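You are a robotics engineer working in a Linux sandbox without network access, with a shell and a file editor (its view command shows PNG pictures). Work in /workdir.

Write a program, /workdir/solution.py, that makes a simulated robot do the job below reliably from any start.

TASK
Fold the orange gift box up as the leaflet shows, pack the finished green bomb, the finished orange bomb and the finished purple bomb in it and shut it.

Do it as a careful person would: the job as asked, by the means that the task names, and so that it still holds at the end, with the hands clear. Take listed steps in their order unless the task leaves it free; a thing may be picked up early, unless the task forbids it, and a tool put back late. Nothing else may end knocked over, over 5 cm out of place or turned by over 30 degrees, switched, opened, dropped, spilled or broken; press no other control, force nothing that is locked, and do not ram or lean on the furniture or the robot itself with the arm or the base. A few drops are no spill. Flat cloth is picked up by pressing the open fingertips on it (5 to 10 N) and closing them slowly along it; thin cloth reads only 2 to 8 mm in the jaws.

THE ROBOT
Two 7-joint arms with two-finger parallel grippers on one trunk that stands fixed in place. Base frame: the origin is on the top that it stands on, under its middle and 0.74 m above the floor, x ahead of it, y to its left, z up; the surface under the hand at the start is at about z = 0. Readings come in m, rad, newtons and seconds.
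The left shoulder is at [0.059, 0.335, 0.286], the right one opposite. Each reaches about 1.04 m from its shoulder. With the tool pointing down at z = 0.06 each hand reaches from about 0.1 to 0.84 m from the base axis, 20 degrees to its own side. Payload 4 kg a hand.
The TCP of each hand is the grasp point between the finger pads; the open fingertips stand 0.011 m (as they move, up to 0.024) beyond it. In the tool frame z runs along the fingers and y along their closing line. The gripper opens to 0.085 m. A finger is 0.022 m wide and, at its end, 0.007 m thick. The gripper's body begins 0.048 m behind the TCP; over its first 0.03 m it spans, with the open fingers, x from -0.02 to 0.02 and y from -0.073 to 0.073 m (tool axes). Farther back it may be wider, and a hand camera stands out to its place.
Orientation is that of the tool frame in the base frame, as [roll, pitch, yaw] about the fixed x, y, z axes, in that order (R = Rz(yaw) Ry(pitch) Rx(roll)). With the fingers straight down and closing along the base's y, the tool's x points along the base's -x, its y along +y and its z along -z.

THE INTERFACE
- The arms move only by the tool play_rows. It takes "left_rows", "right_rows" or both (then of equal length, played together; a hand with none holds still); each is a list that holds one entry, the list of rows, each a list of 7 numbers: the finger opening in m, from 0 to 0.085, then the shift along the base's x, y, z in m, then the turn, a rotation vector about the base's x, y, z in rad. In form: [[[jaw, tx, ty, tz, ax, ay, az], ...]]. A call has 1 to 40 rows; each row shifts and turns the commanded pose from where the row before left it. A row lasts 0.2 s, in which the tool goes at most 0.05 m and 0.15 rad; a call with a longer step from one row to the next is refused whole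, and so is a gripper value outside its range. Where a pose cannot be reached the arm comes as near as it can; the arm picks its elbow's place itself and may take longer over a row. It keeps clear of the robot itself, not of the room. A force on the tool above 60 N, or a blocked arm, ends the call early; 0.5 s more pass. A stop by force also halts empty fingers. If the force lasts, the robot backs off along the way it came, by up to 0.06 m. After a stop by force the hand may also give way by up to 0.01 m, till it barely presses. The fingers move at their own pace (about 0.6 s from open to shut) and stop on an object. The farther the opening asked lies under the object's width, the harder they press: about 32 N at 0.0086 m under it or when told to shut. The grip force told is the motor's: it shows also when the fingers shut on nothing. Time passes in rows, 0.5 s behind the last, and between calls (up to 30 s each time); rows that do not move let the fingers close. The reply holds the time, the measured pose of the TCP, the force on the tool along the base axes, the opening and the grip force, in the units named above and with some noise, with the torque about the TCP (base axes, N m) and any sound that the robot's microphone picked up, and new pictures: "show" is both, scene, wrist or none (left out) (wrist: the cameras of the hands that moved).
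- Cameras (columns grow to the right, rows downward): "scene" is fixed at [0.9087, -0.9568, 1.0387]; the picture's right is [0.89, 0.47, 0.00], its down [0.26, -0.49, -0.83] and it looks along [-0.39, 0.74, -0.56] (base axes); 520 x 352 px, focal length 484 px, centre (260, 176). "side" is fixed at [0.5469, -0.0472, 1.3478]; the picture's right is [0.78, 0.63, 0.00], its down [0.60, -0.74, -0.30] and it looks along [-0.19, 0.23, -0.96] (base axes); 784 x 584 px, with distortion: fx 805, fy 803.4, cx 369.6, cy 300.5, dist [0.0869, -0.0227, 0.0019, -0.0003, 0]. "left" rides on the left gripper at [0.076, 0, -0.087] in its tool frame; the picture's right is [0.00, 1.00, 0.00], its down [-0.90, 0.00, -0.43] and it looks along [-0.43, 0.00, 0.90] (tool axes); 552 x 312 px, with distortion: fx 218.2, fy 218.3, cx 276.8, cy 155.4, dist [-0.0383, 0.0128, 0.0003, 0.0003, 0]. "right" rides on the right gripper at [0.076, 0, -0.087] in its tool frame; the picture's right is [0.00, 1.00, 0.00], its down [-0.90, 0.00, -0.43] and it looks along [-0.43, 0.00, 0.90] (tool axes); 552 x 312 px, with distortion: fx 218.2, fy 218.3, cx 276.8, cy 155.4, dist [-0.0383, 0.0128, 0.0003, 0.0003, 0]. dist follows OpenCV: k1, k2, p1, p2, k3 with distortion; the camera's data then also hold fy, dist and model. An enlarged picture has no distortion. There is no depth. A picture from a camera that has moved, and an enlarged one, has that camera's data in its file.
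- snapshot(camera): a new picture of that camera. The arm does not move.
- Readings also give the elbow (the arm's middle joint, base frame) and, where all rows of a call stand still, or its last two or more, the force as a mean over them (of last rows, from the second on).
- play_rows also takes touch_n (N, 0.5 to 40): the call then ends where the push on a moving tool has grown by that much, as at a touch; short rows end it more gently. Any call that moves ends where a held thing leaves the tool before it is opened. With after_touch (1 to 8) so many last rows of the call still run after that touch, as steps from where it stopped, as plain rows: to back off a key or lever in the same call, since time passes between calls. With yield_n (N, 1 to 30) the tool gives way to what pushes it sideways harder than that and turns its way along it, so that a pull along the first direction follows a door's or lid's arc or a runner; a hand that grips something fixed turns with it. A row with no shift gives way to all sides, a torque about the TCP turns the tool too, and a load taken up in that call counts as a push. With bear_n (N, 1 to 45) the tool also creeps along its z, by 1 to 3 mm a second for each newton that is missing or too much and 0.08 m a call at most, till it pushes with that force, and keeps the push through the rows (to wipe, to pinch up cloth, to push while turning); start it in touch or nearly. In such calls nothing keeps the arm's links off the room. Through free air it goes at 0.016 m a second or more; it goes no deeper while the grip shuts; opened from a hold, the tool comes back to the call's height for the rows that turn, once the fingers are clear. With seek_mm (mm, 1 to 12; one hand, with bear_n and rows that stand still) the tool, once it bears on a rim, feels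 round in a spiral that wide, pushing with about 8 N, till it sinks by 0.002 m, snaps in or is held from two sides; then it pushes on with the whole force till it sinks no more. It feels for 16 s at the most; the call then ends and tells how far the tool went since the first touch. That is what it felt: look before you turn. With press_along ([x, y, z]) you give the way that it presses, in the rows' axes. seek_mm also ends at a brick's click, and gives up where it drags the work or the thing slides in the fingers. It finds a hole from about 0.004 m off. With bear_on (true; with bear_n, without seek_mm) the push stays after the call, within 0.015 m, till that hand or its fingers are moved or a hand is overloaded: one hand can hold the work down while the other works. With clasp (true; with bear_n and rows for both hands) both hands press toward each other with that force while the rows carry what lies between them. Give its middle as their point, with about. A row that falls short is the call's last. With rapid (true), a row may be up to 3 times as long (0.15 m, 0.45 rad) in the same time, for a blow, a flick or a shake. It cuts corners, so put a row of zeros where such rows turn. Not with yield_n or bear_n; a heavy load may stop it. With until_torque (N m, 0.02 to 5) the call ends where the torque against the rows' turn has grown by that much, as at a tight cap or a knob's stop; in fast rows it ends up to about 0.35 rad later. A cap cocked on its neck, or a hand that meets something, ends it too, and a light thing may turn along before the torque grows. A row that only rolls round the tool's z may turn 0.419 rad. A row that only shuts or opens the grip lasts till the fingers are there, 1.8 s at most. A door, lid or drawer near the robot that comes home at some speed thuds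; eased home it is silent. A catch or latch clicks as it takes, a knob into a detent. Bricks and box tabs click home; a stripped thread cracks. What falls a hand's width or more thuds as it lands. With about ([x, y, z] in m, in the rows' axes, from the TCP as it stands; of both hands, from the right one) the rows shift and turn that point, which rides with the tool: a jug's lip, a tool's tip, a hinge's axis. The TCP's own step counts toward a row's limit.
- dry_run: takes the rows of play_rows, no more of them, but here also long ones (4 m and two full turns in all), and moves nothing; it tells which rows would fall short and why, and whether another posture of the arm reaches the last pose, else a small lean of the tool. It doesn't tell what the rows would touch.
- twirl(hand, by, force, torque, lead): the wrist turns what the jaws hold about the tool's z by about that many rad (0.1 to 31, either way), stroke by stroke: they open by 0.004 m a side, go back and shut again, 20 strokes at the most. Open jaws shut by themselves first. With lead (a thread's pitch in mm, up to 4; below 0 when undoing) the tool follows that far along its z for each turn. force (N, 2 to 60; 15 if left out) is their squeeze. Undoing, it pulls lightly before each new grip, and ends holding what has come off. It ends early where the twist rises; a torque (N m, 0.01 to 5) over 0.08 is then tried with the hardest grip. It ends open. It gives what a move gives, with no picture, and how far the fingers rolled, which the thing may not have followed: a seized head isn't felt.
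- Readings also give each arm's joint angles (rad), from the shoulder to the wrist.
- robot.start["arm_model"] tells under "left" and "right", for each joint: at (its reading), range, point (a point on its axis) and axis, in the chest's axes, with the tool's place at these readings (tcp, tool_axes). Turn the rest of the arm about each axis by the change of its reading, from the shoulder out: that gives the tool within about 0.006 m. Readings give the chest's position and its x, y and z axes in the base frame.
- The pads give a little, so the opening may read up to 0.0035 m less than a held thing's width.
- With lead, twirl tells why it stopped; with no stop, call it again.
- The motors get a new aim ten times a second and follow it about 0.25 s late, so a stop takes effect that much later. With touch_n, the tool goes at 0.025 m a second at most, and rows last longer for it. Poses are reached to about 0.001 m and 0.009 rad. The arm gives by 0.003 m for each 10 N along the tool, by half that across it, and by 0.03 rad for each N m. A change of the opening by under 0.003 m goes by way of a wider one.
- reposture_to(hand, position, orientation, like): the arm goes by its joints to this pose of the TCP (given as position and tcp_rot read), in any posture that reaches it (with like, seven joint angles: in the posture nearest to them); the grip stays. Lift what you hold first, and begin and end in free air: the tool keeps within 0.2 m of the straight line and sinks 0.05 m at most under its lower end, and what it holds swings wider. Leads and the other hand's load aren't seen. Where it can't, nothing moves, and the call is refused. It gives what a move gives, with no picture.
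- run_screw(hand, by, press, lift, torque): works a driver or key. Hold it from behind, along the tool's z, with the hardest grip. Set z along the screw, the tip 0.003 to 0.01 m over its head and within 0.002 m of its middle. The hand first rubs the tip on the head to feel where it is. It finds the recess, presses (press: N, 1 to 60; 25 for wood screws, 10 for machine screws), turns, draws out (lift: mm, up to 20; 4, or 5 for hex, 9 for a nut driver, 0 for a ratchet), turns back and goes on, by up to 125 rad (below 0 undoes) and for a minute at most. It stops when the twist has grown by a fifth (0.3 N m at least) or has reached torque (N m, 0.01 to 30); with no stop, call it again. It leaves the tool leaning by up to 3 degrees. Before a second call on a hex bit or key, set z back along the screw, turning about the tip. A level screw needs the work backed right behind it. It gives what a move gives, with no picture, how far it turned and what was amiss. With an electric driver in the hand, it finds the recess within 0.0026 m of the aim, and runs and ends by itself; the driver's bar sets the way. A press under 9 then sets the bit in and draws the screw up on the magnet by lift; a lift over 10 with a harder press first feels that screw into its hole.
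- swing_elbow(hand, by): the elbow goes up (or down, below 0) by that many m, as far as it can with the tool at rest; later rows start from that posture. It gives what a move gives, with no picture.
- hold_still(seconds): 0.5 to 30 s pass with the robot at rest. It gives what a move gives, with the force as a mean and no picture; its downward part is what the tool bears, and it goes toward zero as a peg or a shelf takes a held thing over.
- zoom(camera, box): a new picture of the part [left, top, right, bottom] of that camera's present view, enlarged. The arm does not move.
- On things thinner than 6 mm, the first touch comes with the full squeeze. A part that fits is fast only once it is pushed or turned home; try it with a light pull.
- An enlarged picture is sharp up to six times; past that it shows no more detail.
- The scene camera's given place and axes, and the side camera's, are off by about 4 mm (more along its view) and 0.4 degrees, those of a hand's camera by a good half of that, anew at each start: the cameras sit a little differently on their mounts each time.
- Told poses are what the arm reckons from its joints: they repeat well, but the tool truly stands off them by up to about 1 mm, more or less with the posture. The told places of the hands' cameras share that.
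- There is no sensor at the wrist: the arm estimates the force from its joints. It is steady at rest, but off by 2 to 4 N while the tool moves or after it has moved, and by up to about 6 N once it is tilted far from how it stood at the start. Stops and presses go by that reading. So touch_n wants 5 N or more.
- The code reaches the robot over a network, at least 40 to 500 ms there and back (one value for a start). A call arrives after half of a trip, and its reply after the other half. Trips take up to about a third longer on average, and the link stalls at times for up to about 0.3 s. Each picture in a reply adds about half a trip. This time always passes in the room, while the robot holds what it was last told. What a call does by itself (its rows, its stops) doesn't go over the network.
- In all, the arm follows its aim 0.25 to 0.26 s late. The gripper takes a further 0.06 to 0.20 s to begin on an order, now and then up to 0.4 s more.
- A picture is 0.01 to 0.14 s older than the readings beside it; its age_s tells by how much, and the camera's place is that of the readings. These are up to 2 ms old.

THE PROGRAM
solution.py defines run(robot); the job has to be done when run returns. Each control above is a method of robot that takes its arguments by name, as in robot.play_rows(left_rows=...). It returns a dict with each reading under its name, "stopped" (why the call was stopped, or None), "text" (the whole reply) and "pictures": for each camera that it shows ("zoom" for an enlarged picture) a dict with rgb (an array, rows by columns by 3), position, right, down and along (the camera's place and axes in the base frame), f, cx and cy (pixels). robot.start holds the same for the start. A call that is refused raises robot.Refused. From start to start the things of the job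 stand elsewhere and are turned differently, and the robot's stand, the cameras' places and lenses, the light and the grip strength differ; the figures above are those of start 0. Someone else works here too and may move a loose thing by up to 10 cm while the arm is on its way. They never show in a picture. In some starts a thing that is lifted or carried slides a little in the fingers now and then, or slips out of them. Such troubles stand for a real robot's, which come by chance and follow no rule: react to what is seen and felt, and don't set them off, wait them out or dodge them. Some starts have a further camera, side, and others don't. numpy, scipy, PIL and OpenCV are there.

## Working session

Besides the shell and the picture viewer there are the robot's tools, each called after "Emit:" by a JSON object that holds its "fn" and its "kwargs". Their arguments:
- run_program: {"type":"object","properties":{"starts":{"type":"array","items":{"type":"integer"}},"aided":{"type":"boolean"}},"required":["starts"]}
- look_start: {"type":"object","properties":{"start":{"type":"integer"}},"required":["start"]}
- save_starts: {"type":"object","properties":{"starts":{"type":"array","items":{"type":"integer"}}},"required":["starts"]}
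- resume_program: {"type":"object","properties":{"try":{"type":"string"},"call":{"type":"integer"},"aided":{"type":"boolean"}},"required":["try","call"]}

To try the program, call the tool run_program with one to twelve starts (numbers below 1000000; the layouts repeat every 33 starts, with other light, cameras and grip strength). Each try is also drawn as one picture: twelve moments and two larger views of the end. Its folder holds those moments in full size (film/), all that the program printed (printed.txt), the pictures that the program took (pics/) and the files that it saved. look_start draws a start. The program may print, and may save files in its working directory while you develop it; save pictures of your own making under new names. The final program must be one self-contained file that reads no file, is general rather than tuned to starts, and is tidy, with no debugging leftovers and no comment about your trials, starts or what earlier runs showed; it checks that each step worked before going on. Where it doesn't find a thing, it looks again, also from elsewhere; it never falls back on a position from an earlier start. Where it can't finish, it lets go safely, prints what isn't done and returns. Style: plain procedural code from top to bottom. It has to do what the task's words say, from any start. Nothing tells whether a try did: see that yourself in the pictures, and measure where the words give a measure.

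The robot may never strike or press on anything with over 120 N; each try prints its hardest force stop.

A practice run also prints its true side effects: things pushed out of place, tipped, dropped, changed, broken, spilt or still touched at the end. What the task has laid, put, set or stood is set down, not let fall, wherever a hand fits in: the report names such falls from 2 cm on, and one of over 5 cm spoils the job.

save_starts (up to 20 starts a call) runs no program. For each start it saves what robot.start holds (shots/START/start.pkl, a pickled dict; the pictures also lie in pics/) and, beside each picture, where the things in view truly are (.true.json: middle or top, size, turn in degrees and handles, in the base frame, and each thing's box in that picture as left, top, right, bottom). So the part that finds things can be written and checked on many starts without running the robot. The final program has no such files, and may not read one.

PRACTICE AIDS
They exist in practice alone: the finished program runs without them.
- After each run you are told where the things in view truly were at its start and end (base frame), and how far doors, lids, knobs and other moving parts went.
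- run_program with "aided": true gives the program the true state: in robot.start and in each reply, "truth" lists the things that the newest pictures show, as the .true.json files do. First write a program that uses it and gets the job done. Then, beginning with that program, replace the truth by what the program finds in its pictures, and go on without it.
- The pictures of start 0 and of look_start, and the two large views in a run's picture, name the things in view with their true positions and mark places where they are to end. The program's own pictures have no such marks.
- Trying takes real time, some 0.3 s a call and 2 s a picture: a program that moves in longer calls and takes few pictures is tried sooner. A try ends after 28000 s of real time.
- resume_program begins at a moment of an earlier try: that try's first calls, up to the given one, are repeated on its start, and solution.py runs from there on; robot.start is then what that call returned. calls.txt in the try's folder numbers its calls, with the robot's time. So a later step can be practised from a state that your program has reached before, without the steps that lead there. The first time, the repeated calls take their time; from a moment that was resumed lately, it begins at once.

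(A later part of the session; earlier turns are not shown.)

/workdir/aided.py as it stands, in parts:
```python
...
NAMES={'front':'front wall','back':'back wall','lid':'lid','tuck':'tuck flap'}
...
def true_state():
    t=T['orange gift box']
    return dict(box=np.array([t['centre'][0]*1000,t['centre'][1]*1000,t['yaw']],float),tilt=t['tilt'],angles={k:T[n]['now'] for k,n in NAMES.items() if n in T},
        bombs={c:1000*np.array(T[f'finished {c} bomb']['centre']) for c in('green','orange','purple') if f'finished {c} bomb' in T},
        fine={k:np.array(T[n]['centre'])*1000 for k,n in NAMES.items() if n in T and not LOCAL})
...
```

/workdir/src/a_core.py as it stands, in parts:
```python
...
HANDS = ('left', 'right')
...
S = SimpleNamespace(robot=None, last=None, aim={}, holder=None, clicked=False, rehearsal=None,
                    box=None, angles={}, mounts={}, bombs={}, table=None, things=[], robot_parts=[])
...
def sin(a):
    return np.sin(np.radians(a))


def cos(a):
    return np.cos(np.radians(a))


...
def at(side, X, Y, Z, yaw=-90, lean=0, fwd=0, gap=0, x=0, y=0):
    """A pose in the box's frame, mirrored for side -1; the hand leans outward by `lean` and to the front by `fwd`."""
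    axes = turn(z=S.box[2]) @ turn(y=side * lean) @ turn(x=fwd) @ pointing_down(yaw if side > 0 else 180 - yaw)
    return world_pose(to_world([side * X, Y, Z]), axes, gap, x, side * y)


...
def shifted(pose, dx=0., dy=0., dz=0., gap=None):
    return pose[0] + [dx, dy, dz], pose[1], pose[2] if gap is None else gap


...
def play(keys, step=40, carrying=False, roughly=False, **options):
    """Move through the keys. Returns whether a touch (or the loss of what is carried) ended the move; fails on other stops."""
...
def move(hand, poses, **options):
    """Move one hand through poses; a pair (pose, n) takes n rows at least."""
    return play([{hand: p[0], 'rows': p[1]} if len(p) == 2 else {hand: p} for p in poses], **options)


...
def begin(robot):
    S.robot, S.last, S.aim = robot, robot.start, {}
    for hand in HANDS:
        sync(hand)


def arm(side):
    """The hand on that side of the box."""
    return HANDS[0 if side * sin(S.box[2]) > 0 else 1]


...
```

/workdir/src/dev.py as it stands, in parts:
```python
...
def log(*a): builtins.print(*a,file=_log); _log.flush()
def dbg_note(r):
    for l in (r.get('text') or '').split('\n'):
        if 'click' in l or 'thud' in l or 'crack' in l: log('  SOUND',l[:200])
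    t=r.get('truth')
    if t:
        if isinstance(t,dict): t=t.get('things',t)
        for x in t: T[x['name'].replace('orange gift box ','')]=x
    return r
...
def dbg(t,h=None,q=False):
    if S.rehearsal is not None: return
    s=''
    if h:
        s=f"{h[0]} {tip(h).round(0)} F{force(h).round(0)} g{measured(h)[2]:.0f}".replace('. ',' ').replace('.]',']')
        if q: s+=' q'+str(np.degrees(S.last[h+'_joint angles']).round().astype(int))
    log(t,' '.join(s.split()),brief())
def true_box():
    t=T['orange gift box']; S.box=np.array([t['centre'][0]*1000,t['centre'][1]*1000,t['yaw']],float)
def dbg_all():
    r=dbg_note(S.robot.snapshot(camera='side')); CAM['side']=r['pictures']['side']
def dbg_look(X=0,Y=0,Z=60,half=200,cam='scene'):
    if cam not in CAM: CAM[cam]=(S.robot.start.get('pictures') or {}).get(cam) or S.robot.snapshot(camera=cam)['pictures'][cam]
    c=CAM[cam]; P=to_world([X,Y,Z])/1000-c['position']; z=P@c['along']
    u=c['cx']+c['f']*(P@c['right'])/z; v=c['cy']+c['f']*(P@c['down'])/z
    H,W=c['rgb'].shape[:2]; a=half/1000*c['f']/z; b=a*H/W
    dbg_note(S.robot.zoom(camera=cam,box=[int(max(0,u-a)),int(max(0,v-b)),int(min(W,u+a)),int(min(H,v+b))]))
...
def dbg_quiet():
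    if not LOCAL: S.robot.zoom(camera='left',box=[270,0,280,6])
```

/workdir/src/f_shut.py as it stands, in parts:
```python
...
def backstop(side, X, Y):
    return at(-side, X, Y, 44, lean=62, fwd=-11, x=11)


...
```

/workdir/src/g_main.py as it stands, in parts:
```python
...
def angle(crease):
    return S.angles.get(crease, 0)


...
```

```bash
cd /workdir; cat src/d_place.py src/dev.py src/c_see.py aided.py mk.sh lg.py
```

```text
# ---------------------------------------------------------------- where to work

# Balls that cover a hand: x, y and the distance behind the fingertips in the tool frame, and the radius.
HAND_BALLS = np.array([[0, 0, 8, 13], [0, 0, 45, 28], [0, 42, 78, 24], [0, -42, 78, 24], [0, 0, 130, 45], [80, 0, 122, 24],
                       [55, 25, 172, 30], [55, -25, 172, 30], [0, 0, 230, 45], [0, 0, 333, 50]], float)


def rehearse(steps):
    """The poses, in the box's frame, that each side's hand takes in these steps, and the spots that are pressed on."""
    kept = S.box, S.aim, S.holder
    S.box, S.aim, S.rehearsal = (0, 0, 90), dict(S.aim), []
    for step, *arguments in steps:
        step(*arguments)
    poses = {side: [(to_box(key[arm(side)][0]), turn(z=-90) @ key[arm(side)][1], key[arm(side)][2])
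                    for key in S.rehearsal if arm(side) in key] for side in (1, -1)}
    pressed = [to_box(key['pressed']) for key in S.rehearsal if 'pressed' in key]
    (S.box, S.aim, S.holder), S.rehearsal = kept, None
    return poses, pressed


def thinned(rows, size):
    """One of the rows for each cell of that size."""
    return rows[np.unique(np.round(rows / size), axis=0, return_index=True)[1]]


def reach_margin(hand, tcp, fingers, camera):
    """How far, in mm or quarter degrees, an arm with its elbow up is from the limits of its elbow and wrist."""
    def dot(a, b):
        return (a * b).sum(-1, keepdims=True)

    reach = tcp - WRIST_BACK * fingers - SHOULDER[hand]
    length = np.sqrt(dot(reach, reach))
    out = reach / length
    up = [0, 0, 1] - out * out[..., 2:]
    run = np.clip((UPPER_ARM ** 2 - FOREARM ** 2 + length ** 2) / (2 * length), -UPPER_ARM, UPPER_ARM)
    forearm = (reach - run * out - up * np.sqrt((UPPER_ARM ** 2 - run ** 2) / dot(up, up))) / FOREARM
    bend = np.degrees(np.arccos(np.clip(dot(forearm, fingers), -1, 1)))
    roll = np.degrees(np.arccos(np.clip(dot(forearm, camera) / (sin(bend) + 1e-6), -1, 1)))
    return np.min([length - 250, 720 - length, 4 * (112 - bend), 4 * (bend - 8), 4 * (168 - roll)], 0)[..., 0]


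def clearance(x, y, z, radius, obstacles):
    """How far balls stay from the obstacles."""
    return np.min([np.maximum(on_map(distance, x, y), z - height) - radius for distance, height in obstacles], 0).min(-1)


def hand_room(hand, tcp, axes, obstacles):
    """How much room a hand and its arm have at these places of the TCP."""
    balls = tcp[..., None, :] + (HAND_BALLS[:, :3] * [1, 1, -1] + [0, 0, 24]) @ axes.T
    return np.minimum(clearance(*np.moveaxis(balls, -1, 0), HAND_BALLS[:, 3], obstacles), reach_margin(hand, tcp, axes[:, 2], axes[:, 0]))


def card_points(shapes):
    """Points along the card's edges, for each of these sets of crease angles."""
    return thinned(np.concatenate([along_outline(outline, 25)[0] for angles in shapes for outline, _ in folded(angles).values()]), 20)


def card_room(boxes, card):
    """How far the card stays from other things; lying flat it passes under the robot."""
    room = clearance(*placed_at(card, boxes), card[:, 2], 5, S.things)
    raised = card[card[:, 2] > 10]
    return np.minimum(room, clearance(*placed_at(raised, boxes), raised[:, 2], -5, S.robot_parts)) if len(raised) else room


def table_room(boxes, pressed=()):
    support = np.array([[90, 25, 0], [-90, 25, 0], [90, -25, 0], [-90, -25, 0], *pressed])
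    return on_map(S.table, *placed_at(support, boxes)).min(-1) - 5


def room_for(steps, shapes):
    """A function that tells, for poses of the box, the least room that these steps have (-inf once it is under `least`)."""
    def turned(vectors, boxes, shift):
        x, y = placed_at(vectors, boxes * [shift, shift, 1])
        return np.stack([x, y, np.broadcast_to(vectors[:, 2], x.shape)], -1)

    def arm_room(boxes, side, wrists):
        room = np.zeros(len(boxes))
        for hand in HANDS:
            mine = (side * sin(boxes[:, 2]) > 0) == (hand == 'left')
            room[mine] = reach_margin(hand, turned(wrists[:, :3], boxes[mine], 1), turned(wrists[:, 3:6] / 300, boxes[mine], 0),
                                      turned(wrists[:, 6:] / 100, boxes[mine], 0)).min(-1)
        return room

    def ball_room(boxes, balls):
        return clearance(*placed_at(balls, boxes), balls[:, 2], balls[:, 3], S.things + S.robot_parts)

    poses, pressed = rehearse(steps)
    limits = [(table_room, pressed), (card_room, card_points(shapes))]
    for side in (1, -1):
        wrists = np.array([[*tcp, *(300 * axes[:, 2]), *(100 * axes[:, 0])] for tcp, axes, _ in poses[side]])
        balls = np.concatenate([np.c_[tcp + (HAND_BALLS[:, :3] * [1, 1, -1] + [0, 0, 24]) @ axes.T, HAND_BALLS[:, 3]]
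                                for tcp, axes, _ in poses[side]])
        limits += [(arm_room, side, thinned(wrists, 40)), (ball_room, thinned(balls, 20))]

    def room(boxes, least=-np.inf):
        margin = np.full(len(boxes), 99.)
        for limit, *arguments in limits:
            left = np.flatnonzero(margin > -np.inf)
            margin[left] = np.minimum(margin[left], limit(boxes[left], *arguments))
            margin[margin < least] = -np.inf
        return margin
    return room


def lattice(*ranges):
    return np.stack(np.meshgrid(*ranges), -1).reshape(-1, len(ranges)).astype(float)


def apart(a, b):
    """How far two poses of the box lie apart, as its outer parts feel it."""
    step = np.asarray(a) - b
    return np.sqrt(step[..., 0] ** 2 + step[..., 1] ** 2 + (2.6 * wrap(step[..., 2])) ** 2)


def best_place(room):
    """The best pose of the box, the room that it leaves and its worth."""
    def ranked(boxes, least):
        margin = room(boxes, least)
        worth = np.minimum(margin, 26) - 0.06 * abs(wrap(boxes[:, 2] - 90)) - 0.02 * apart(boxes, S.box)
        order = np.argsort(-worth)
        return boxes[order], margin[order], worth[order]

    for least in (10, -25, -150):
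        boxes, margin, worth = ranked(lattice(range(130, 520, 15), range(-360, 361, 20), range(-175, 180, 10)), least)
        if margin[0] > -np.inf:
            break
    around = lattice(range(-10, 11, 5), range(-12, 13, 6), range(-6, 7, 3))
    return tuple(column[0] for column in ranked((boxes[:8, None] + around).reshape(-1, 3), margin[0]))


# ---------------------------------------------------------------- moving the box

def park(hand):
    """A hand's place out of the other's way."""
    return world_pose([330, 1.55 * SHOULDER[hand][1], 300], pointing_down(0))


def other(hand):
    return HANDS[hand == 'left']


def make_pushes():
    """Pushes on the flat blank's edges: the panel, the spot, the way into the card, and the blank's move after each stretch."""
    middle, radius, stretches = np.array([0., 59., 0.]), 150., np.array([0, 8, 16, 28, 44, 62, 82, 105, 130])
    pushes = []
    for side in (1, -1):
        for panel, X, Y, inward in (
                ('front', 30, -119, 90), ('front', 80, -119, 90), (('ear', side, -1), 151.5, -84, 180), (('ear', side, 1), 151.5, 84, 180),
                (('inner', side), 188, -49, 90), (('inner', side), 228, -47, 90), (('inner', side), 188, 49, -90),
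                (('inner', side), 228, 47, -90), (('inner', side), 248.5, -28, 180), (('inner', side), 248.5, 28, 180),
                (('wing', side), 158, 179, 180), (('wing', side), 135, 201, -110), ('tuck', 94, 245, 180), ('tuck', 45, 282, -90)):
            spot, normal = np.array([side * X, Y, 0.]), np.array([side * cos(inward), sin(inward), 0.])
            for slant in (-14, 0, 14):
                way = turn(z=slant) @ normal
                spin = np.cross(spot - middle, way)[2] / radius ** 2
                moves = [[*(middle + t * np.sinc(spin * t / 2 / np.pi) * turn(z=np.degrees(spin * t / 2)) @ way
                            - turn(z=np.degrees(spin * t)) @ middle)[:2], np.degrees(spin * t)]
                         for t in stretches / np.hypot(1, spin * radius)]
                pushes.append((panel, spot, normal, moves))
    return pushes


def composed(boxes, moves):
    """Poses of the box after moves given in its own frame."""
    c, s = cos(boxes[..., 2]), sin(boxes[..., 2])
    return boxes + np.stack(np.broadcast_arrays(c * moves[..., 0] - s * moves[..., 1], s * moves[..., 0] + c * moves[..., 1], moves[..., 2]), -1)


def plan_push(goal):
    """The first of a few pushes that bring the blank nearest to the goal: the hand, the spot, the way in and the blank's poses."""
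    shape, card = folded(S.angles), card_points([S.angles])
    _, spots, normals, moves = map(np.array, zip(*[(0, *push[1:]) for push in make_pushes() if shape[push[0]][0][:, 2].max() < 4]))
    fingers = (spots - 14 * normals)[:, None]
    least = min(card_room(S.box[None], card)[0] - 2, 8)
    beam, firsts, best = S.box[None], None, (apart(S.box, goal), None)
    for depth in range(1, 8):
        boxes = composed(beam[:, None, None], moves)
        tips = composed(boxes, fingers) * [1, 1, 0]
        free = (card_room(boxes.reshape(-1, 3), card) > least) & (table_room(boxes.reshape(-1, 3)) > 0)
        free = free.reshape(boxes.shape[:3]) & (on_map(S.table, tips[..., 0], tips[..., 1]) > 14)
        rooms = np.minimum.accumulate([np.minimum(hand_room(hand, tips + [0, 0, 24], pointing_down(0), S.things + S.robot_parts),
                                                  reach_margin(hand, tips + [0, 0, 160], *pointing_down(0).T[[2, 0]])) for hand in HANDS], -1)
        free = np.logical_and.accumulate(free, -1) & (rooms.max(0) > 8)
        free[..., 0] = False
        found = np.argwhere(free)
        if not len(found):
            break
        found = found[np.argsort(apart(boxes[free], goal))]
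        found = found[np.sort(np.unique(np.round(boxes[tuple(found.T)] / [30, 30, 12]), axis=0, return_index=True)[1])[:14]]
        firsts = [firsts[i] if firsts else (HANDS[rooms[:, i, j, k].argmax()], spots[j], normals[j], boxes[i, j, :k + 1]) for i, j, k in found]
        beam = boxes[tuple(found.T)]
        best = min(best, (apart(beam[0], goal) + 6 * depth, firsts[0]), key=lambda plan: plan[0])
        if apart(beam[0], goal) < 10:
            break
    return best[1]


def push_blank(hand, spot, normal, boxes):
    def finger(box, off=0., z=-1.):
        way = turn(z=box[2]) @ normal
        return world_pose(to_world(spot, box) - way * (off + 11 * abs(way[0]) + 7 * abs(way[1])) + [0, 0, z], pointing_down(0))

    hover = max(card_points([S.angles])[:, 2].max() + 30, 130)
    play([{other(hand): park(other(hand))}, {hand: finger(boxes[0], 6, hover)}])
    move(hand, [finger(boxes[0], 6, 25), (finger(boxes[0], 6), 4)] + [finger(box) for box in boxes] + [finger(boxes[-1], 4)], step=7)
    move(hand, [finger(boxes[-1], 4, hover)])
    S.box = boxes[-1]
    dbg('pushed to %s' % S.box, hand)


def carry(goal):
    """Slide the box to the goal, holding it by its front wall."""
    def grip(box, side, yaw, Z, gap):
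        return world_pose(to_world([side * 30, -51, Z], box), pointing_down(box[2] + yaw), gap)

    way = S.box + np.linspace(0, 1, 7)[:, None] * [*(goal - S.box)[:2], wrap(goal[2] - S.box[2])]
    hand, side, yaw = max(((hand, side, yaw) for hand in HANDS for side in (1, -1) for yaw in (0, 180)), key=lambda choice: min(
        hand_room(choice[0], *grip(box, *choice[1:], 45, 0)[:2], S.things + S.robot_parts) for box in way))
    play([{other(hand): park(other(hand))}, {hand: grip(way[0], side, yaw, 200, 36)}])
    move(hand, [grip(way[0], side, yaw, 45, 36), (grip(way[0], side, yaw, 45, 0), 6)])
    move(hand, [grip(box, side, yaw, 47, 0) for box in way] + [grip(way[-1], side, yaw, 45, 0)], step=12)
    move(hand, [(grip(way[-1], side, yaw, 45, 36), 4), grip(way[-1], side, yaw, 200, 36)])
    S.box = way[-1]
    dbg('carried to %s' % S.box, hand)


def make_room(room, strict=True):
    """Push or carry the box until the coming steps have room, and bring the hands to its sides."""
    goal, margin, _ = (S.box, 0, 0) if room(S.box[None])[0] > 10 else best_place(room)
    needed = min(margin, 20) - (5 if strict else 14)
    dbg('room %.0f, %.0f at %s' % (room(S.box[None])[0], margin, goal))
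    for count in range(16):
        if room(S.box[None])[0] > needed - count / 2:
            break
        if S.angles.get('front', 0) > 70:
            carry(goal)
            break
        push = plan_push(goal)
        if not push:
            break
        push_blank(*push)
        look_from_above()
    play([{arm(side): ready(side) for side in (1, -1)}])
    look()
# ---- development only
import builtins
np.set_printoptions(precision=1,suppress=True,linewidth=200)
_log=open('log.txt','w'); T={}; ONLY=[]; CAM={}
def log(*a): builtins.print(*a,file=_log); _log.flush()
def dbg_note(r):
    for l in (r.get('text') or '').split('\n'):
        if 'click' in l or 'thud' in l or 'crack' in l: log('  SOUND',l[:200])
    t=r.get('truth')
    if t:
        if isinstance(t,dict): t=t.get('things',t)
        for x in t: T[x['name'].replace('orange gift box ','')]=x
    return r
def dbg_stop(why):
    if ('changed by' not in why and ('held thing' not in why or S.bombs and A().get('TF',0)>30)) or 'other arm' in why: log('  STOP',why[:200], [l for l in S.last['text'].split('\n') if 'short' in l][0][:300] if 'reach' in why else '')
def A(): return {''.join(w[0] for w in k.split()).upper():v['now'] for k,v in T.items() if 'now' in v and (not ONLY or ''.join(w[0] for w in k.split()).upper() in ONLY)}
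def brief():
    if 'orange gift box' not in T: return ''
    b=T['orange gift box']
    return f"[{b['centre'][0]*1000:.0f} {b['centre'][1]*1000:.0f} {b['yaw']:.0f}"+(f" t{b['tilt']}" if b['tilt'] else '')+'] '+' '.join(f'{k}={v:.0f}' for k,v in sorted(A().items()) if abs(v)>1.5)
def dbg(t,h=None,q=False):
    if S.rehearsal is not None: return
    s=''
    if h:
        s=f"{h[0]} {tip(h).round(0)} F{force(h).round(0)} g{measured(h)[2]:.0f}".replace('. ',' ').replace('.]',']')
        if q: s+=' q'+str(np.degrees(S.last[h+'_joint angles']).round().astype(int))
    log(t,' '.join(s.split()),brief())
def true_box():
    t=T['orange gift box']; S.box=np.array([t['centre'][0]*1000,t['centre'][1]*1000,t['yaw']],float)
def dbg_all():
    r=dbg_note(S.robot.snapshot(camera='side')); CAM['side']=r['pictures']['side']
def dbg_look(X=0,Y=0,Z=60,half=200,cam='scene'):
    if cam not in CAM: CAM[cam]=(S.robot.start.get('pictures') or {}).get(cam) or S.robot.snapshot(camera=cam)['pictures'][cam]
    c=CAM[cam]; P=to_world([X,Y,Z])/1000-c['position']; z=P@c['along']
    u=c['cx']+c['f']*(P@c['right'])/z; v=c['cy']+c['f']*(P@c['down'])/z
    H,W=c['rgb'].shape[:2]; a=half/1000*c['f']/z; b=a*H/W
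    dbg_note(S.robot.zoom(camera=cam,box=[int(max(0,u-a)),int(max(0,v-b)),int(min(W,u+a)),int(min(H,v+b))]))
def dbg_view(*a,**k): pass
def dbg_save(n): pass
LOCAL=False
def dbg_quiet():
    if not LOCAL: S.robot.zoom(camera='left',box=[270,0,280,6])


# ---------------------------------------------------------------- maps of the table

CELL = 4.
MAP_X, MAP_Y = np.meshgrid(np.arange(-300, 800, CELL), np.arange(-850, 850, CELL), indexing='ij')


def on_map(values, x, y):
    i = np.clip(np.rint((x - MAP_X[0, 0]) / CELL).astype(int), 0, MAP_X.shape[0] - 1)
    j = np.clip(np.rint((y - MAP_Y[0, 0]) / CELL).astype(int), 0, MAP_X.shape[1] - 1)
    return values[i, j]


def distance_from(region):
    """Each cell's distance from a region, below zero inside it."""
    return CELL * (ndimage.distance_transform_edt(~region) - ndimage.distance_transform_edt(region))


def disc(x, y, radius):
    return np.hypot(MAP_X - x, MAP_Y - y) - radius
# ---- development: truth instead of vision, pictures recorded
import pickle
TABLES={0: ([319.0, 187.0, 115.0], (0, 472, -408)), 1: ([263.0, -156.0, 58.0], (0, 476, -696)), 2: ([229.0, -287.0, 95.0], (0, 432, -660)), 3: ([397.0, -177.0, 58.0], (0, 512, -648)), 4: ([291.0, -233.0, 76.0], (0, 476, -708)), 5: ([339.0, 110.0, 88.0], (0, 472, -404)), 6: ([310.0, -227.0, 61.0], (0, 468, -696)), 7: ([344.0, -185.0, 91.0], (0, 472, -696)), 8: ([363.0, -229.0, 93.0], (0, 476, -700)), 9: ([231.0, -212.0, 112.0], (0, 480, -700)), 10: ([182.0, -135.0, 119.0], (0, 376, -716)), 11: ([246.0, -229.0, 49.0], (0, 424, -660)), 12: ([285.0, -223.0, 134.0], (0, 476, -696)), 13: ([309.0, -44.0, 117.0], (0, 476, -604)), 14: ([204.0, -101.0, 58.0], (-45, 372, -508)), 15: ([275.0, -306.0, 68.0], (0, 416, -712)), 16: ([305.0, -148.0, 85.0], (0, 432, -660)), 17: ([243.0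, -214.0, 109.0], (0, 472, -700)), 18: ([138.0, 99.0, -89.0], (0, 730, -500)), 19: ([272.0, -184.0, 61.0], (0, 472, -700)), 20: ([262.0, -105.0, 122.0], (0, 420, -660)), 21: ([296.0, 146.0, 101.0], (0, 476, -404)), 22: ([247.0, -147.0, 120.0], (0, 372, -704)), 23: ([290.0, 143.0, 70.0], (0, 476, -404)), 24: ([352.0, -108.0, 115.0], (0, 472, -708)), 25: ([168.0, -54.0, 68.0], (-45, 368, -504)), 26: ([182.0, -82.0, -151.0], (0, 424, -556)), 27: ([312.0, -199.0, 120.0], (0, 412, -712)), 28: ([175.0, -195.0, 59.0], (-45, 372, -505)), 29: ([231.0, -112.0, 67.0], (-45, 372, -505)), 30: ([141.0, 80.0, -81.0], (0, 730, -520)), 31: ([252.0, -91.0, 78.0], (0, 372, -712)), 32: ([316.0, -106.0, 67.0], (0, 528, -596))}
NAMES={'front':'front wall','back':'back wall','lid':'lid','tuck':'tuck flap'}
for _s,_n in((1,'right'),(-1,'left')):
    NAMES.update({('ear',_s,1):_n+' back ear',('ear',_s,-1):_n+' front ear',('wing',_s):_n+' lid wing',('outer',_s):_n+' outer wall',('top',_s):_n+' wall top',('inner',_s):_n+' inner wall'})
REC=[]
def true_state():
    t=T['orange gift box']
    return dict(box=np.array([t['centre'][0]*1000,t['centre'][1]*1000,t['yaw']],float),tilt=t['tilt'],angles={k:T[n]['now'] for k,n in NAMES.items() if n in T},
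        bombs={c:1000*np.array(T[f'finished {c} bomb']['centre']) for c in('green','orange','purple') if f'finished {c} bomb' in T},
        fine={k:np.array(T[n]['centre'])*1000 for k,n in NAMES.items() if n in T and not LOCAL})
def record(tag,hands=HANDS,arg=None):
    pics={}; fresh=set()
    for h in hands:
        if LOCAL: dbg_note(S.last); continue
        r=dbg_note(S.robot.snapshot(camera=h)); p=dict(r['pictures'][h]); p['rgb']=cv2.imencode('.png',np.asarray(p['rgb']))[1]; pics[h]=p
        t=r.get('truth') or []; t=t.get('things',t) if isinstance(t,dict) else t
        fresh|={x['name'].replace('orange gift box ','') for x in t}
    st=true_state()
    REC.append(dict(tag=tag,arg=arg,pics=pics,truth=st,fresh=[k for k,n in NAMES.items() if n in fresh],prior=(None if S.box is None else np.array(S.box),dict(S.angles)),
        hands={h:measured(h) for h in HANDS},joints={h:S.last[h+'_joint angles'] for h in HANDS},holder=bool(S.holder)))
    if not LOCAL:
        with open('rec.pkl','ab') as f: pickle.dump(REC[-1],f)
    return st
def look(*creases):
    st=record('look',arg=creases); S.box=st['box']; S.angles=st['angles']
    miss=[c for c in creases if c not in REC[-1]['fresh']]
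    pass
def above(x,y,yaw=0):
    return {h:world_pose([np.clip(x,300,450),np.clip(y,-280,280)+k*150,360],pointing_down(k*yaw)) for h,k in zip(HANDS,(1,-1))}
def look_from_above():
    x,y,_=to_world([0,59,0]); play([above(x+45,y)]); st=record('above'); S.box=st['box']; S.angles=st['angles']; true_things(st)
def find_bomb(colour,hand):
    st=record('bomb',[hand] if hand else HANDS,colour); true_things(st)
def true_things(st):
    S.bombs=st['bombs']; out=[p for p in S.bombs.values() if abs(to_box(p)[0])>100 or abs(to_box(p)[1])>50]
    if out and S.things: S.things[0]=(np.min([disc(*p[:2],30) for p in out],0),74)
def survey():
    dbg_note(S.robot.start)
    for key in ({h:world_pose([440,k*180,400],pointing_down(0)) for h,k in zip(HANDS,(1,-1))},):
        play([key]); st=record('survey')
    S.box=st['box']; S.angles=st['angles']; X,Y=MAP_X,MAP_Y
    n=min(TABLES,key=lambda n:apart(TABLES[n][0],S.box)); log('layout',n)
    def rect(cx,cy,a,hu,hv): return (abs((X-cx)*cos(a)+(Y-cy)*sin(a))<hu)&(abs(-(X-cx)*sin(a)+(Y-cy)*cos(a))<hv)
    a,e,v0=TABLES[n][1]; u,v=e-400,v0+550
    S.table=-distance_from(rect(u*cos(a)-v*sin(a),u*sin(a)+v*cos(a),a,400,550))
    B=S.bombs=st['bombs']; w=B['purple']-B['green']
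    S.things=[(np.min([disc(*p[:2],30) for p in B.values()],0),74),(distance_from(rect(*B['orange'][:2],angle_of(*w[:2]),140,60)),13)]
    if n in(18,30): cx,cy,a={18:(571,-46,-104),30:(568,135,-94)}[n]; S.things.append((distance_from(rect(cx,cy,a,265,90)),280))
    S.robot_parts=[(np.minimum(np.minimum(disc(60,330,55),disc(60,-330,55)),disc(0,0,35)),400)]
    x,y,_=to_world([0,59,0])
    for yaw in (0,60,-60):
        play([above(x+45*cos(yaw),y,yaw)]); record('calibrate')
    play([above(x+45,y)])
def dbg_end():
    dbg('end'); log('clock',S.last['clock'],{c:to_box(p).round() for c,p in true_state()['bombs'].items()})
    if not LOCAL: dbg_look(0,0,50,170); dbg_quiet()
#!/bin/bash
# development build: sources + dev helpers + experiment
cat src/[a-y]_*.py src/dev.py "$@" > solution.py; python3 -m py_compile solution.py
"""lg.py RUN START [from-pattern] [keys]: condensed log; only angles that changed by >=2 since last shown"""
import sys,re
run,st=sys.argv[1:3]; frm=sys.argv[3] if len(sys.argv)>3 else ''; skip=sys.argv[4] if len(sys.argv)>4 else '^hold|^room \\d+, 0 at|^touched|^at |^closed|^ear|^edge'
on=not frm; last={}; lb=''
for l in open(f'runs/{run}_start{st}/log.txt'):
    l=re.sub(r'\s+',' ',l).replace('. ',' ').replace('.]',']').replace('[ ','[').strip()
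    if frm and re.search(frm,l): on=True
    if not on or re.search(skip,l): continue
    a={k:int(v) for k,v in re.findall(r' ([A-Z]{1,3})=(-?\d+)',l)}; l=re.sub(r' [A-Z]{1,3}=-?\d+','',l)
    m=re.search(r' \[[-\d t]+\]$',l)
    if m:
        ch={k:a.get(k,0) for k in {*a,*last} if abs(a.get(k,0)-last.get(k,0))>=(2 if k in('BW','FW','L','TF') else 4)}; last.update(ch)
        if m.group(0)==lb: l=l[:m.start()]
        lb=m.group(0); l+=''.join(f' {k}={v}' for k,v in sorted(ch.items()))
    print(l[:230])
t=open(f'runs/{run}_start{st}/printed.txt').read()
if 'Traceback' in t: print(t[t.index('Traceback'):][-700:])
```

```bash
cd /workdir; ls runs | tail -20; tail -32 runs/050_start6/calls.txt | cut -c1-150; python3 lg.py 050 6 'packing the purple' | tail -30
```

```text
043_start7
044_start7
045_start7
046_start2
047_start10
047_start15
047_start2
048_start18
048_start23
048_start25
048_start28
048_start30
048_start7
049_start0
049_start16
049_start6
049_start7
050_start0
050_start10
050_start6
358 952.0 s play_rows
359 954.3 s play_rows
360 956.3 s play_rows
361 959.0 s play_rows
362 963.5 s play_rows
363 966.2 s play_rows
364 968.2 s play_rows
365 970.3 s play_rows
366 970.5 s snapshot
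367 970.8 s snapshot
368 975.0 s play_rows
369 975.3 s snapshot
370 975.6 s snapshot
371 976.0 s snapshot
372 976.4 s snapshot
373 981.6 s play_rows
374 990.2 s play_rows
375 999.0 s play_rows
376 1007.7 s play_rows
377 1014.6 s play_rows
378 1017.9 s play_rows
379 1024.4 s play_rows
380 1040.2 s hold_still
381 1045.9 s play_rows
382 1051.3 s play_rows
383 1051.6 s snapshot
384 1052.0 s snapshot
385 1054.8 s play_rows
386 1057.7 s reposture_to
387 1063.6 s reposture_to
388 1063.8 s zoom
389 1064.2 s zoom
== packing the purple bomb [344 -140 99] BW=85 FW=91 L=-22 LBE=89 LFE=90 LIW=88 LLW=99 LOW=90 LWT=91 RBE=89 RFE=90 RIW=95 RLW=100 ROW=90 RWT=84 TF=44
upright l [-52 1 168] F[1 1 3] g0 BW=90 L=-4 TF=99
tucked l [-53 -67 74] F[1 -0 0] g0 [342 -139 100] L=36 TF=93
== shutting the lid [351 -139 101] L=54 LLW=90 RLW=89 TF=55
end
clock 1063.6 {'green': array([64., -4., 29]), 'orange': array([-62., -1., 29]), 'purple': array([3., -3., 29])}
```

```bash
cd /workdir; cat > res.py <<'EOF'
def setup(robot):
    begin(robot); dbg_note(robot.start); dbg_all(); dbg_note(robot.snapshot(camera='scene'))
    st=true_state(); S.box=st['box']; S.angles=st['angles']; S.bombs=st['bombs']
    for h in HANDS: S.aim[h]=S.aim[h][0],S.aim[h][1],max(0,round(S.aim[h][2]))
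    dbg('start')
EOF
cat > x1.py <<'EOF'
def run(robot):
    setup(robot); side=1
    lid0,tuck0=angle('lid')+angle('back')-90,angle('tuck')
    def on_tuck(a):
        tuck = np.interp(a, [lid0 + tuck0, 60, 90, 140], [tuck0, 75, 93, 121])
        lid, fwd = a - tuck, np.interp(a, [40, 110, 160, 180], [-28, 0, 8, 3])
        s, x = (63, 10) if a - fwd < 90 else (42, -11)
        Y = 53 - 98.9 * sin(lid) - s * sin(a) + 1.25 * cos(a)
        Z = 69.45 + 98.9 * cos(lid) + s * cos(a) + 1.25 * sin(a)
        return at(side, -50, Y, max(Z, 70.5), lean=5, fwd=fwd, x=x)
    pusher, stopper, first = arm(side), arm(-side), lid0 + tuck0
    play([{pusher: at(side, 200, -40, 260), stopper: at(-side, 200, -20, 90, lean=58)},
          {pusher: at(side, -50, 0, 270, lean=5), stopper: backstop(side, 160, 66)}])
    move(pusher, [shifted(on_tuck(first - 12), dz=40)] + [(on_tuck(first - a), 2) for a in (12, 8, 4, 0)]
         + [on_tuck(a) for a in np.arange(first + 3, 100, 3)])
    dbg('upright', pusher)
    stop = backstop(side, 66, 53)
    play([{pusher: on_tuck(100), stopper: backstop(side, 66, 66)}, {stopper: stop, 'rows': 5}])
    for a0,a1 in ((102,120),(120,140),(140,156),(156,168),(168,178),(178,188)):
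        play([{pusher: on_tuck(a), stopper: stop} for a in range(a0,a1,2)]); dbg('a%d'%a1,pusher); dbg('  ',stopper)
        if a1 in (140,168,188): dbg_look(0,0,80,150)
    dbg_quiet()
EOF
./mk.sh aided.py res.py x1.py; grep -n "upright" runs/045_start7/log.txt; python3 lg.py 045 7 '^60'; cat last.sh mont.py
```

```text
36:upright l [-48 -0 166] F[-2 1 6] g0 [352 -194 91] BW=90 FW=91 L=-2 LLW=99 RLW=98 TF=100
60 l [-48 35 196] F[1 1 6] g0 [352 -194 91] BW=88 FW=91 L=-15 LLW=99 RLW=98 TF=76
upright l [-48 -0 166] F[-2 1 6] g0 BW=90 L=-2 TF=100
a 140 l [-49 -22 138] F[2 -5 9] g0 [352 -194 91 t1] L=18 TF=114
a 167 l [-48 -45 101] F[-0 -5 8] g0 [351 -193 92] BW=88 L=46
a 178 l [-48 -49 86] F[2 -5 6] g0 L=55
a 188 l [-48 -50 71] F[1 -6 4] g0 [350 -193 92] L=64 RLW=92
out 5 l [-48 -51 71] F[-0 -3 3] g0 [351 -193 92]
out 10 l [-49 -55 72] F[-1 -0 5] g0 BW=90 L=61 TF=111
out 15 l [-50 -59 72] F[-1 3 2] g0 TF=108
out 25 l [-50 -69 71] F[-1 1 3] g0
above l [1 -14 151] F[2 -1 2] g0
shut l [0 -33 69] F[1 1 5] g0 [355 -194 92] FW=89 L=91 LLW=89 TF=88
released l [1 -33 151] F[2 1 0] g0
end
green [65 -3 29] t0 orange [-64 -2 29] t0 purple [-1 -6 29] t0
#!/bin/bash
r=$(ls -d runs/* | tail -1); echo $r; cat $r/log.txt 2>/dev/null | tail -${N:-100} | cut -c1-${W:-600}; grep -A12 Traceback $r/printed.txt | tail -8
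rm -f v/a.png; ls $r/pics/*${P:-zoom}.png 2>/dev/null| grep -v /000_ | tail -${M:-12} > /tmp/pl; [ -s /tmp/pl ] && python3 mont.py v/a.png ${1:-3} ${2:-1} $(cat /tmp/pl)
true
import cv2,sys,numpy as np
def mont(files,out,cols=3,scale=1.0,labels=None):
    ims=[cv2.imread(f) if isinstance(f,str) else f for f in files]
    if len({i.shape for i in ims})>1: ims=[cv2.resize(i,(520,int(i.shape[0]*520/i.shape[1])),interpolation=cv2.INTER_AREA) for i in ims]
    h=max(i.shape[0] for i in ims); w=max(i.shape[1] for i in ims)
    rows=(len(ims)+cols-1)//cols
    M=np.zeros((rows*h,cols*w,3),np.uint8)
    for k,i in enumerate(ims):
        i=i.copy()
        lab=labels[k] if labels else (files[k][-28:] if isinstance(files[k],str) else str(k))
        cv2.putText(i,lab,(3,14),0,0.45,(0,255,255),1)
        M[(k//cols)*h:(k//cols)*h+i.shape[0],(k%cols)*w:(k%cols)*w+i.shape[1]]=i
    if scale!=1: M=cv2.resize(M,None,fx=scale,fy=scale,interpolation=cv2.INTER_AREA if scale<1 else cv2.INTER_CUBIC)
    cv2.imwrite(out,M)
if __name__=='__main__':
    mont(sys.argv[4:],sys.argv[1],int(sys.argv[2]),float(sys.argv[3]))
```

Emit:
{"fn": "resume_program", "kwargs": {"try": "050_start6", "call": 372, "aided": true}}

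```text
start 6: the program ran to its end; ended at 1018 s after 17 calls; force stops 0; side effects: none; picture: runs/051_start6/film.png
truly, at the start (base frame, m): orange gift box middle [0.31, -0.227, 0.001], turned 61.0 degrees; finished green bomb middle [0.393, 0.239, 0.038], turned 96.0 degrees; orange gift box inside top [0.307, -0.225, 0.003], turned 61.0 degrees; finished orange bomb middle [0.303, 0.245, 0.038], turned 74.0 degrees; finished purple bomb middle [0.213, 0.252, 0.038], turned 91.0 degrees; orange gift box right front ear middle [0.445, -0.156, 0.001], turned to -0.0 degrees (shut 90.0, open 0.0); orange gift box right outer wall middle [0.379, -0.103, 0.001], turned to -0.0 degrees (shut 90.0, open 0.0); orange gift box right wall top middle [0.397, -0.07, 0.001], turned to -0.0 degrees (shut 90.0, open 0.0); orange gift box front wall middle [0.385, -0.268, 0.001], turned to 0.0 degrees (shut 90.0, open 0.0); orange gift box right inner wall middle [0.415, -0.039, 0.001], turned to -0.0 degrees (shut 90.0, open 0.0); orange gift box right back ear middle [0.299, -0.075, 0.001], turned to 0.0 degrees (shut 90.0, open 0.0); orange gift box back wall middle [0.236, -0.185, 0.001], turned to -0.0 degrees (shut 90.0, open 0.0); orange gift box left front ear middle [0.322, -0.378, 0.001], turned to -0.0 degrees (shut 90.0, open 0.0); orange gift box right lid wing middle [0.222, -0.037, 0.001], turned to 0.0 degrees (shut 90.0, open 0.0); gift board middle [0.303, 0.245, 0.006], turned 86.0 degrees; orange gift box left outer wall middle [0.242, -0.35, 0.001], turned to -0.0 degrees (shut 90.0, open 0.0)
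truly, at the end (base frame, m): orange gift box middle [0.293, -0.099, 0.05], turned 100.0 degrees; finished green bomb middle [0.243, -0.043, 0.031], turned 102.0 degrees; orange gift box inside top [0.291, -0.1, 0.046], turned 100.0 degrees; finished orange bomb middle [0.264, -0.166, 0.031], turned 107.0 degrees; finished purple bomb middle [0.254, -0.112, 0.031], turned 102.0 degrees; orange gift box left outer wall middle [0.279, -0.211, 0.06], turned to 89.6 degrees (shut 90.0, open 0.0); orange gift box left inner wall middle [0.278, -0.205, 0.061], turned to 88.0 degrees (shut 90.0, open 0.0); orange gift box left back ear middle [0.268, -0.209, 0.03], turned to 89.4 degrees (shut 90.0, open 0.0); orange gift box left wall top middle [0.247, -0.213, 0.071], turned to 91.4 degrees (shut 90.0, open 0.0); orange gift box left lid wing middle [0.175, -0.215, 0.033], turned to 98.6 degrees (shut 90.0, open 0.0); orange gift box back wall middle [0.244, -0.108, 0.008], turned to 83.8 degrees (shut 90.0, open 0.0); orange gift box front wall middle [0.277, -0.102, 0.109], turned to 90.8 degrees (shut 90.0, open 0.0); orange gift box lid middle [0.162, -0.122, 0.008], turned to -20.3 degrees (shut 90.0, open 0.0); orange gift box tuck flap middle [0.089, -0.135, 0.019], turned to 42.0 degrees (shut 90.0, open 0.0); orange gift box right front ear middle [0.254, 0.0, 0.087], turned to 89.5 degrees (shut 90.0, open 0.0); orange gift box right inner wall middle [0.242, -0.005, 0.061], turned to 94.9 degrees (shut 90.0, open 0.0)
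truly, parts that move: orange gift box right front ear turns from 90 (shut) to 0 (open) degrees: -0 at the start, -41.8 to 157.1 on the way, 89.5 at the end; orange gift box right outer wall turns from 90 (shut) to 0 (open) degrees: -0 at the start, -0 to 90.4 on the way, 89.6 at the end; orange gift box right wall top turns from 90 (shut) to 0 (open) degrees: -0 at the start, -0 to 100.4 on the way, 84.4 at the end; orange gift box front wall turns from 90 (shut) to 0 (open) degrees: 0 at the start, 0 to 153.6 on the way, 90.8 at the end; orange gift box right inner wall turns from 90 (shut) to 0 (open) degrees: -0 at the start, -0 to 108.6 on the way, 94.9 at the end; orange gift box right back ear turns from 90 (shut) to 0 (open) degrees: 0 at the start, -36.8 to 160.4 on the way, 89.4 at the end; orange gift box back wall turns from 90 (shut) to 0 (open) degrees: -0 at the start, -0.3 to 152 on the way, 83.8 at the end; orange gift box left front ear turns from 90 (shut) to 0 (open) degrees: -0 at the start, -41.8 to 161.4 on the way, 89.6 at the end
```

```bash
cd /workdir; python3 lg.py 051 6; M=3 ./last.sh 3 >/dev/null; ls runs/051_start6/pics | tail
```

```text
start [344 -140 99] LBE=89 LFE=90 LIW=88 LLW=99 LOW=90 LWT=91 RBE=89 RFE=90 RIW=95 RLW=100 ROW=90 RWT=84
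upright l [-51 -4 164] F[0 1 -0] g0 [301 -147 100 t72] BW=84 FW=91 L=-20 TF=42
a120 l [-52 -14 148] F[1 1 1] g0 [293 -99 100 t72]
r [-65 63 42] F[1 0 -2] g0
a140 l [-52 -21 131] F[0 -1 1] g0
r [-65 63 42] F[1 1 -2] g0
a156 l [-52 -34 113] F[0 1 1] g0
r [-65 63 42] F[1 1 -2] g0
a168 l [-51 -43 97] F[0 0 0] g0
r [-65 63 42] F[1 1 -2] g0
a178 l [-52 -46 84] F[1 1 -0] g0
r [-65 63 42] F[1 1 -2] g0
a188 l [-52 -48 69] F[1 -0 -0] g0
r [-65 63 42] F[1 0 -2] g0
431_scene.json
431_scene.png
432_zoom.json
432_zoom.png
435_zoom.json
435_zoom.png
438_zoom.json
438_zoom.png
439_zoom.json
439_zoom.png
```

```bash
cd /workdir; cat > res.py <<'EOF'
def refresh():
    for cam in ('scene','left','right'): dbg_note(S.robot.snapshot(camera=cam))
def setup(robot):
    begin(robot); dbg_note(robot.start); refresh(); true_box()
    for X,Y,Z in ((0,50,140),(0,-50,50),(100,0,60),(-100,0,60)): dbg_look(X,Y,Z,40)
    st=true_state(); S.box=st['box']; S.angles=st['angles']; S.bombs=st['bombs']
    for h in HANDS: S.aim[h]=S.aim[h][0],S.aim[h][1],max(0,round(S.aim[h][2]))
    dbg('start'); log('missing',[k for k in NAMES if k not in S.angles])
EOF
./mk.sh aided.py res.py x1.py
```

```text
(no output)
```

Emit:
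{"fn": "resume_program", "kwargs": {"try": "050_start6", "call": 372, "aided": true}}

```text
start 6: the program ran to its end; ended at 1018 s after 22 calls; force stops 0; side effects: none; picture: runs/052_start6/film.png
truly, at the start (base frame, m): orange gift box middle [0.31, -0.227, 0.001], turned 61.0 degrees; finished green bomb middle [0.393, 0.239, 0.038], turned 96.0 degrees; orange gift box inside top [0.307, -0.225, 0.003], turned 61.0 degrees; finished orange bomb middle [0.303, 0.245, 0.038], turned 74.0 degrees; finished purple bomb middle [0.213, 0.252, 0.038], turned 91.0 degrees; orange gift box right front ear middle [0.445, -0.156, 0.001], turned to -0.0 degrees (shut 90.0, open 0.0); orange gift box right outer wall middle [0.379, -0.103, 0.001], turned to -0.0 degrees (shut 90.0, open 0.0); orange gift box right wall top middle [0.397, -0.07, 0.001], turned to -0.0 degrees (shut 90.0, open 0.0); orange gift box front wall middle [0.385, -0.268, 0.001], turned to 0.0 degrees (shut 90.0, open 0.0); orange gift box right inner wall middle [0.415, -0.039, 0.001], turned to -0.0 degrees (shut 90.0, open 0.0); orange gift box right back ear middle [0.299, -0.075, 0.001], turned to 0.0 degrees (shut 90.0, open 0.0); orange gift box back wall middle [0.236, -0.185, 0.001], turned to -0.0 degrees (shut 90.0, open 0.0); orange gift box left front ear middle [0.322, -0.378, 0.001], turned to -0.0 degrees (shut 90.0, open 0.0); orange gift box right lid wing middle [0.222, -0.037, 0.001], turned to 0.0 degrees (shut 90.0, open 0.0); gift board middle [0.303, 0.245, 0.006], turned 86.0 degrees; orange gift box left outer wall middle [0.242, -0.35, 0.001], turned to -0.0 degrees (shut 90.0, open 0.0)
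truly, at the end (base frame, m): orange gift box middle [0.292, -0.098, 0.05], turned 102.0 degrees; finished green bomb middle [0.239, -0.043, 0.031], turned 105.0 degrees; orange gift box inside top [0.29, -0.098, 0.046], turned 102.0 degrees; finished orange bomb middle [0.265, -0.163, 0.031], turned 114.0 degrees; finished purple bomb middle [0.254, -0.11, 0.031], turned 109.0 degrees; orange gift box left outer wall middle [0.282, -0.209, 0.06], turned to 89.6 degrees (shut 90.0, open 0.0); orange gift box left inner wall middle [0.281, -0.204, 0.061], turned to 88.0 degrees (shut 90.0, open 0.0); orange gift box left back ear middle [0.272, -0.209, 0.03], turned to 89.4 degrees (shut 90.0, open 0.0); orange gift box left wall top middle [0.25, -0.213, 0.071], turned to 91.4 degrees (shut 90.0, open 0.0); orange gift box left lid wing middle [0.179, -0.217, 0.033], turned to 98.6 degrees (shut 90.0, open 0.0); orange gift box back wall middle [0.243, -0.108, 0.008], turned to 83.8 degrees (shut 90.0, open 0.0); orange gift box front wall middle [0.276, -0.101, 0.109], turned to 90.8 degrees (shut 90.0, open 0.0); orange gift box lid middle [0.162, -0.125, 0.008], turned to -20.1 degrees (shut 90.0, open 0.0); orange gift box tuck flap middle [0.09, -0.141, 0.019], turned to 43.8 degrees (shut 90.0, open 0.0); orange gift box right outer wall middle [0.238, 0.0, 0.06], turned to 89.6 degrees (shut 90.0, open 0.0); orange gift box right wall top middle [0.206, -0.009, 0.071], turned to 84.4 degrees (shut 90.0, open 0.0)
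truly, parts that move: orange gift box right front ear turns from 90 (shut) to 0 (open) degrees: -0 at the start, -0 to 89.5 on the way, 89.5 at the end; orange gift box right outer wall turns from 90 (shut) to 0 (open) degrees: -0 at the start, -0 to 89.6 on the way, 89.6 at the end; orange gift box right wall top turns from 90 (shut) to 0 (open) degrees: -0 at the start, -0 to 84.4 on the way, 84.4 at the end; orange gift box front wall turns from 90 (shut) to 0 (open) degrees: 0 at the start, 0 to 90.8 on the way, 90.8 at the end; orange gift box right inner wall turns from 90 (shut) to 0 (open) degrees: -0 at the start, -0 to 94.9 on the way, 94.9 at the end; orange gift box right back ear turns from 90 (shut) to 0 (open) degrees: 0 at the start, 0 to 0 on the way, 0 at the end; orange gift box back wall turns from 90 (shut) to 0 (open) degrees: -0 at the start, -0 to 85.4 on the way, 83.8 at the end; orange gift box left front ear turns from 90 (shut) to 0 (open) degrees: -0 at the start, -0 to -0 on the way, -0 at the end
```

```bash
cd /workdir; python3 lg.py 052 6; M=4 ./last.sh 2 >/dev/null
```

```text
start [344 -140 99] L=-22 LBE=89 LIW=88 LLW=99 LOW=90 LWT=91 RIW=95 RLW=100 ROW=90 RWT=84 TF=44
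missing ['front', 'back', ('ear', 1, 1), ('ear', 1, -1), ('ear', -1, -1)]
upright l [-51 0 163] F[0 0 1] g0 [300 -146 101 t72] BW=84 FW=91 L=-20
a120 l [-51 -10 147] F[0 0 1] g0 [292 -98 102 t72]
r [-65 64 42] F[1 1 -3] g0
a140 l [-52 -17 131] F[-1 -0 1] g0
r [-65 64 42] F[1 1 -3] g0
a156 l [-51 -29 112] F[0 0 1] g0 RFE=90
r [-65 64 42] F[1 2 -2] g0
a168 l [-52 -38 96] F[1 0 -0] g0
r [-65 64 42] F[1 1 -2] g0
a178 l [-52 -43 83] F[1 1 0] g0
r [-65 64 42] F[1 1 -2] g0
a188 l [-52 -43 68] F[1 -0 -1] g0
r [-65 64 42] F[1 1 -2] g0
```

```bash
cd /workdir; sed -i "s/    dbg('start'); log/    S.angles={'front':91,'back':85,**S.angles}\n    dbg('start'); log/" res.py; ./mk.sh aided.py res.py x1.py
```

```text
(no output)
```

Emit:
{"fn": "resume_program", "kwargs": {"try": "050_start6", "call": 372, "aided": true}}

```text
start 6: the program ran to its end; ended at 1010 s after 21 calls; force stops 0; side effects: giftbox front is still touched; giftbox back is still touched; giftbox flap is still touched; picture: runs/053_start6/film.png
truly, at the start (base frame, m): orange gift box middle [0.31, -0.227, 0.001], turned 61.0 degrees; finished green bomb middle [0.393, 0.239, 0.038], turned 96.0 degrees; orange gift box inside top [0.307, -0.225, 0.003], turned 61.0 degrees; finished orange bomb middle [0.303, 0.245, 0.038], turned 74.0 degrees; finished purple bomb middle [0.213, 0.252, 0.038], turned 91.0 degrees; orange gift box right front ear middle [0.445, -0.156, 0.001], turned to -0.0 degrees (shut 90.0, open 0.0); orange gift box right outer wall middle [0.379, -0.103, 0.001], turned to -0.0 degrees (shut 90.0, open 0.0); orange gift box right wall top middle [0.397, -0.07, 0.001], turned to -0.0 degrees (shut 90.0, open 0.0); orange gift box front wall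 middle [0.385, -0.268, 0.001], turned to 0.0 degrees (shut 90.0, open 0.0); orange gift box right inner wall middle [0.415, -0.039, 0.001], turned to -0.0 degrees (shut 90.0, open 0.0); orange gift box right back ear middle [0.299, -0.075, 0.001], turned to 0.0 degrees (shut 90.0, open 0.0); orange gift box back wall middle [0.236, -0.185, 0.001], turned to -0.0 degrees (shut 90.0, open 0.0); orange gift box left front ear middle [0.322, -0.378, 0.001], turned to -0.0 degrees (shut 90.0, open 0.0); orange gift box right lid wing middle [0.222, -0.037, 0.001], turned to 0.0 degrees (shut 90.0, open 0.0); gift board middle [0.303, 0.245, 0.006], turned 86.0 degrees; orange gift box left outer wall middle [0.242, -0.35, 0.001], turned to -0.0 degrees (shut 90.0, open 0.0)
truly, at the end (base frame, m): orange gift box middle [0.341, -0.139, 0.001], turned 100.0 degrees; finished green bomb middle [0.335, -0.069, 0.028], turned 92.0 degrees; orange gift box inside top [0.337, -0.14, 0.003], turned 100.0 degrees; finished orange bomb middle [0.353, -0.202, 0.029], turned 67.0 degrees; finished purple bomb middle [0.343, -0.136, 0.029], turned 94.0 degrees; orange gift box left back ear middle [0.331, -0.247, 0.034], turned to 89.5 degrees (shut 90.0, open 0.0); orange gift box tuck flap middle [0.376, -0.133, 0.098], turned to 113.9 degrees (shut 90.0, open 0.0); orange gift box left lid wing middle [0.361, -0.231, 0.079], turned to 98.6 degrees (shut 90.0, open 0.0); orange gift box left inner wall middle [0.358, -0.239, 0.036], turned to 88.0 degrees (shut 90.0, open 0.0); orange gift box left wall top middle [0.359, -0.242, 0.07], turned to 91.4 degrees (shut 90.0, open 0.0); orange gift box left outer wall middle [0.359, -0.245, 0.036], turned to 89.6 degrees (shut 90.0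, open 0.0); orange gift box front wall middle [0.391, -0.13, 0.035], turned to 90.8 degrees (shut 90.0, open 0.0); orange gift box lid middle [0.33, -0.141, 0.099], turned to 53.5 degrees (shut 90.0, open 0.0); orange gift box back wall middle [0.29, -0.148, 0.036], turned to 90.4 degrees (shut 90.0, open 0.0); orange gift box right lid wing middle [0.329, -0.047, 0.079], turned to 99.9 degrees (shut 90.0, open 0.0); orange gift box right wall top middle [0.322, -0.036, 0.07], turned to 84.4 degrees (shut 90.0, open 0.0)
truly, parts that move: orange gift box right front ear turns from 90 (shut) to 0 (open) degrees: -0 at the start, -0 to -0 on the way, -0 at the end; orange gift box right outer wall turns from 90 (shut) to 0 (open) degrees: -0 at the start, -0 to 89.6 on the way, 89.6 at the end; orange gift box right wall top turns from 90 (shut) to 0 (open) degrees: -0 at the start, -0 to 84.4 on the way, 84.4 at the end; orange gift box front wall turns from 90 (shut) to 0 (open) degrees: 0 at the start, 0 to 90.8 on the way, 90.8 at the end; orange gift box right inner wall turns from 90 (shut) to 0 (open) degrees: -0 at the start, -0 to 94.9 on the way, 94.9 at the end; orange gift box right back ear turns from 90 (shut) to 0 (open) degrees: 0 at the start, 0 to 0 on the way, 0 at the end; orange gift box back wall turns from 90 (shut) to 0 (open) degrees: -0 at the start, -0 to 90.6 on the way, 90.4 at the end; orange gift box left front ear turns from 90 (shut) to 0 (open) degrees: -0 at the start, -0 to -0 on the way, -0 at the end
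```

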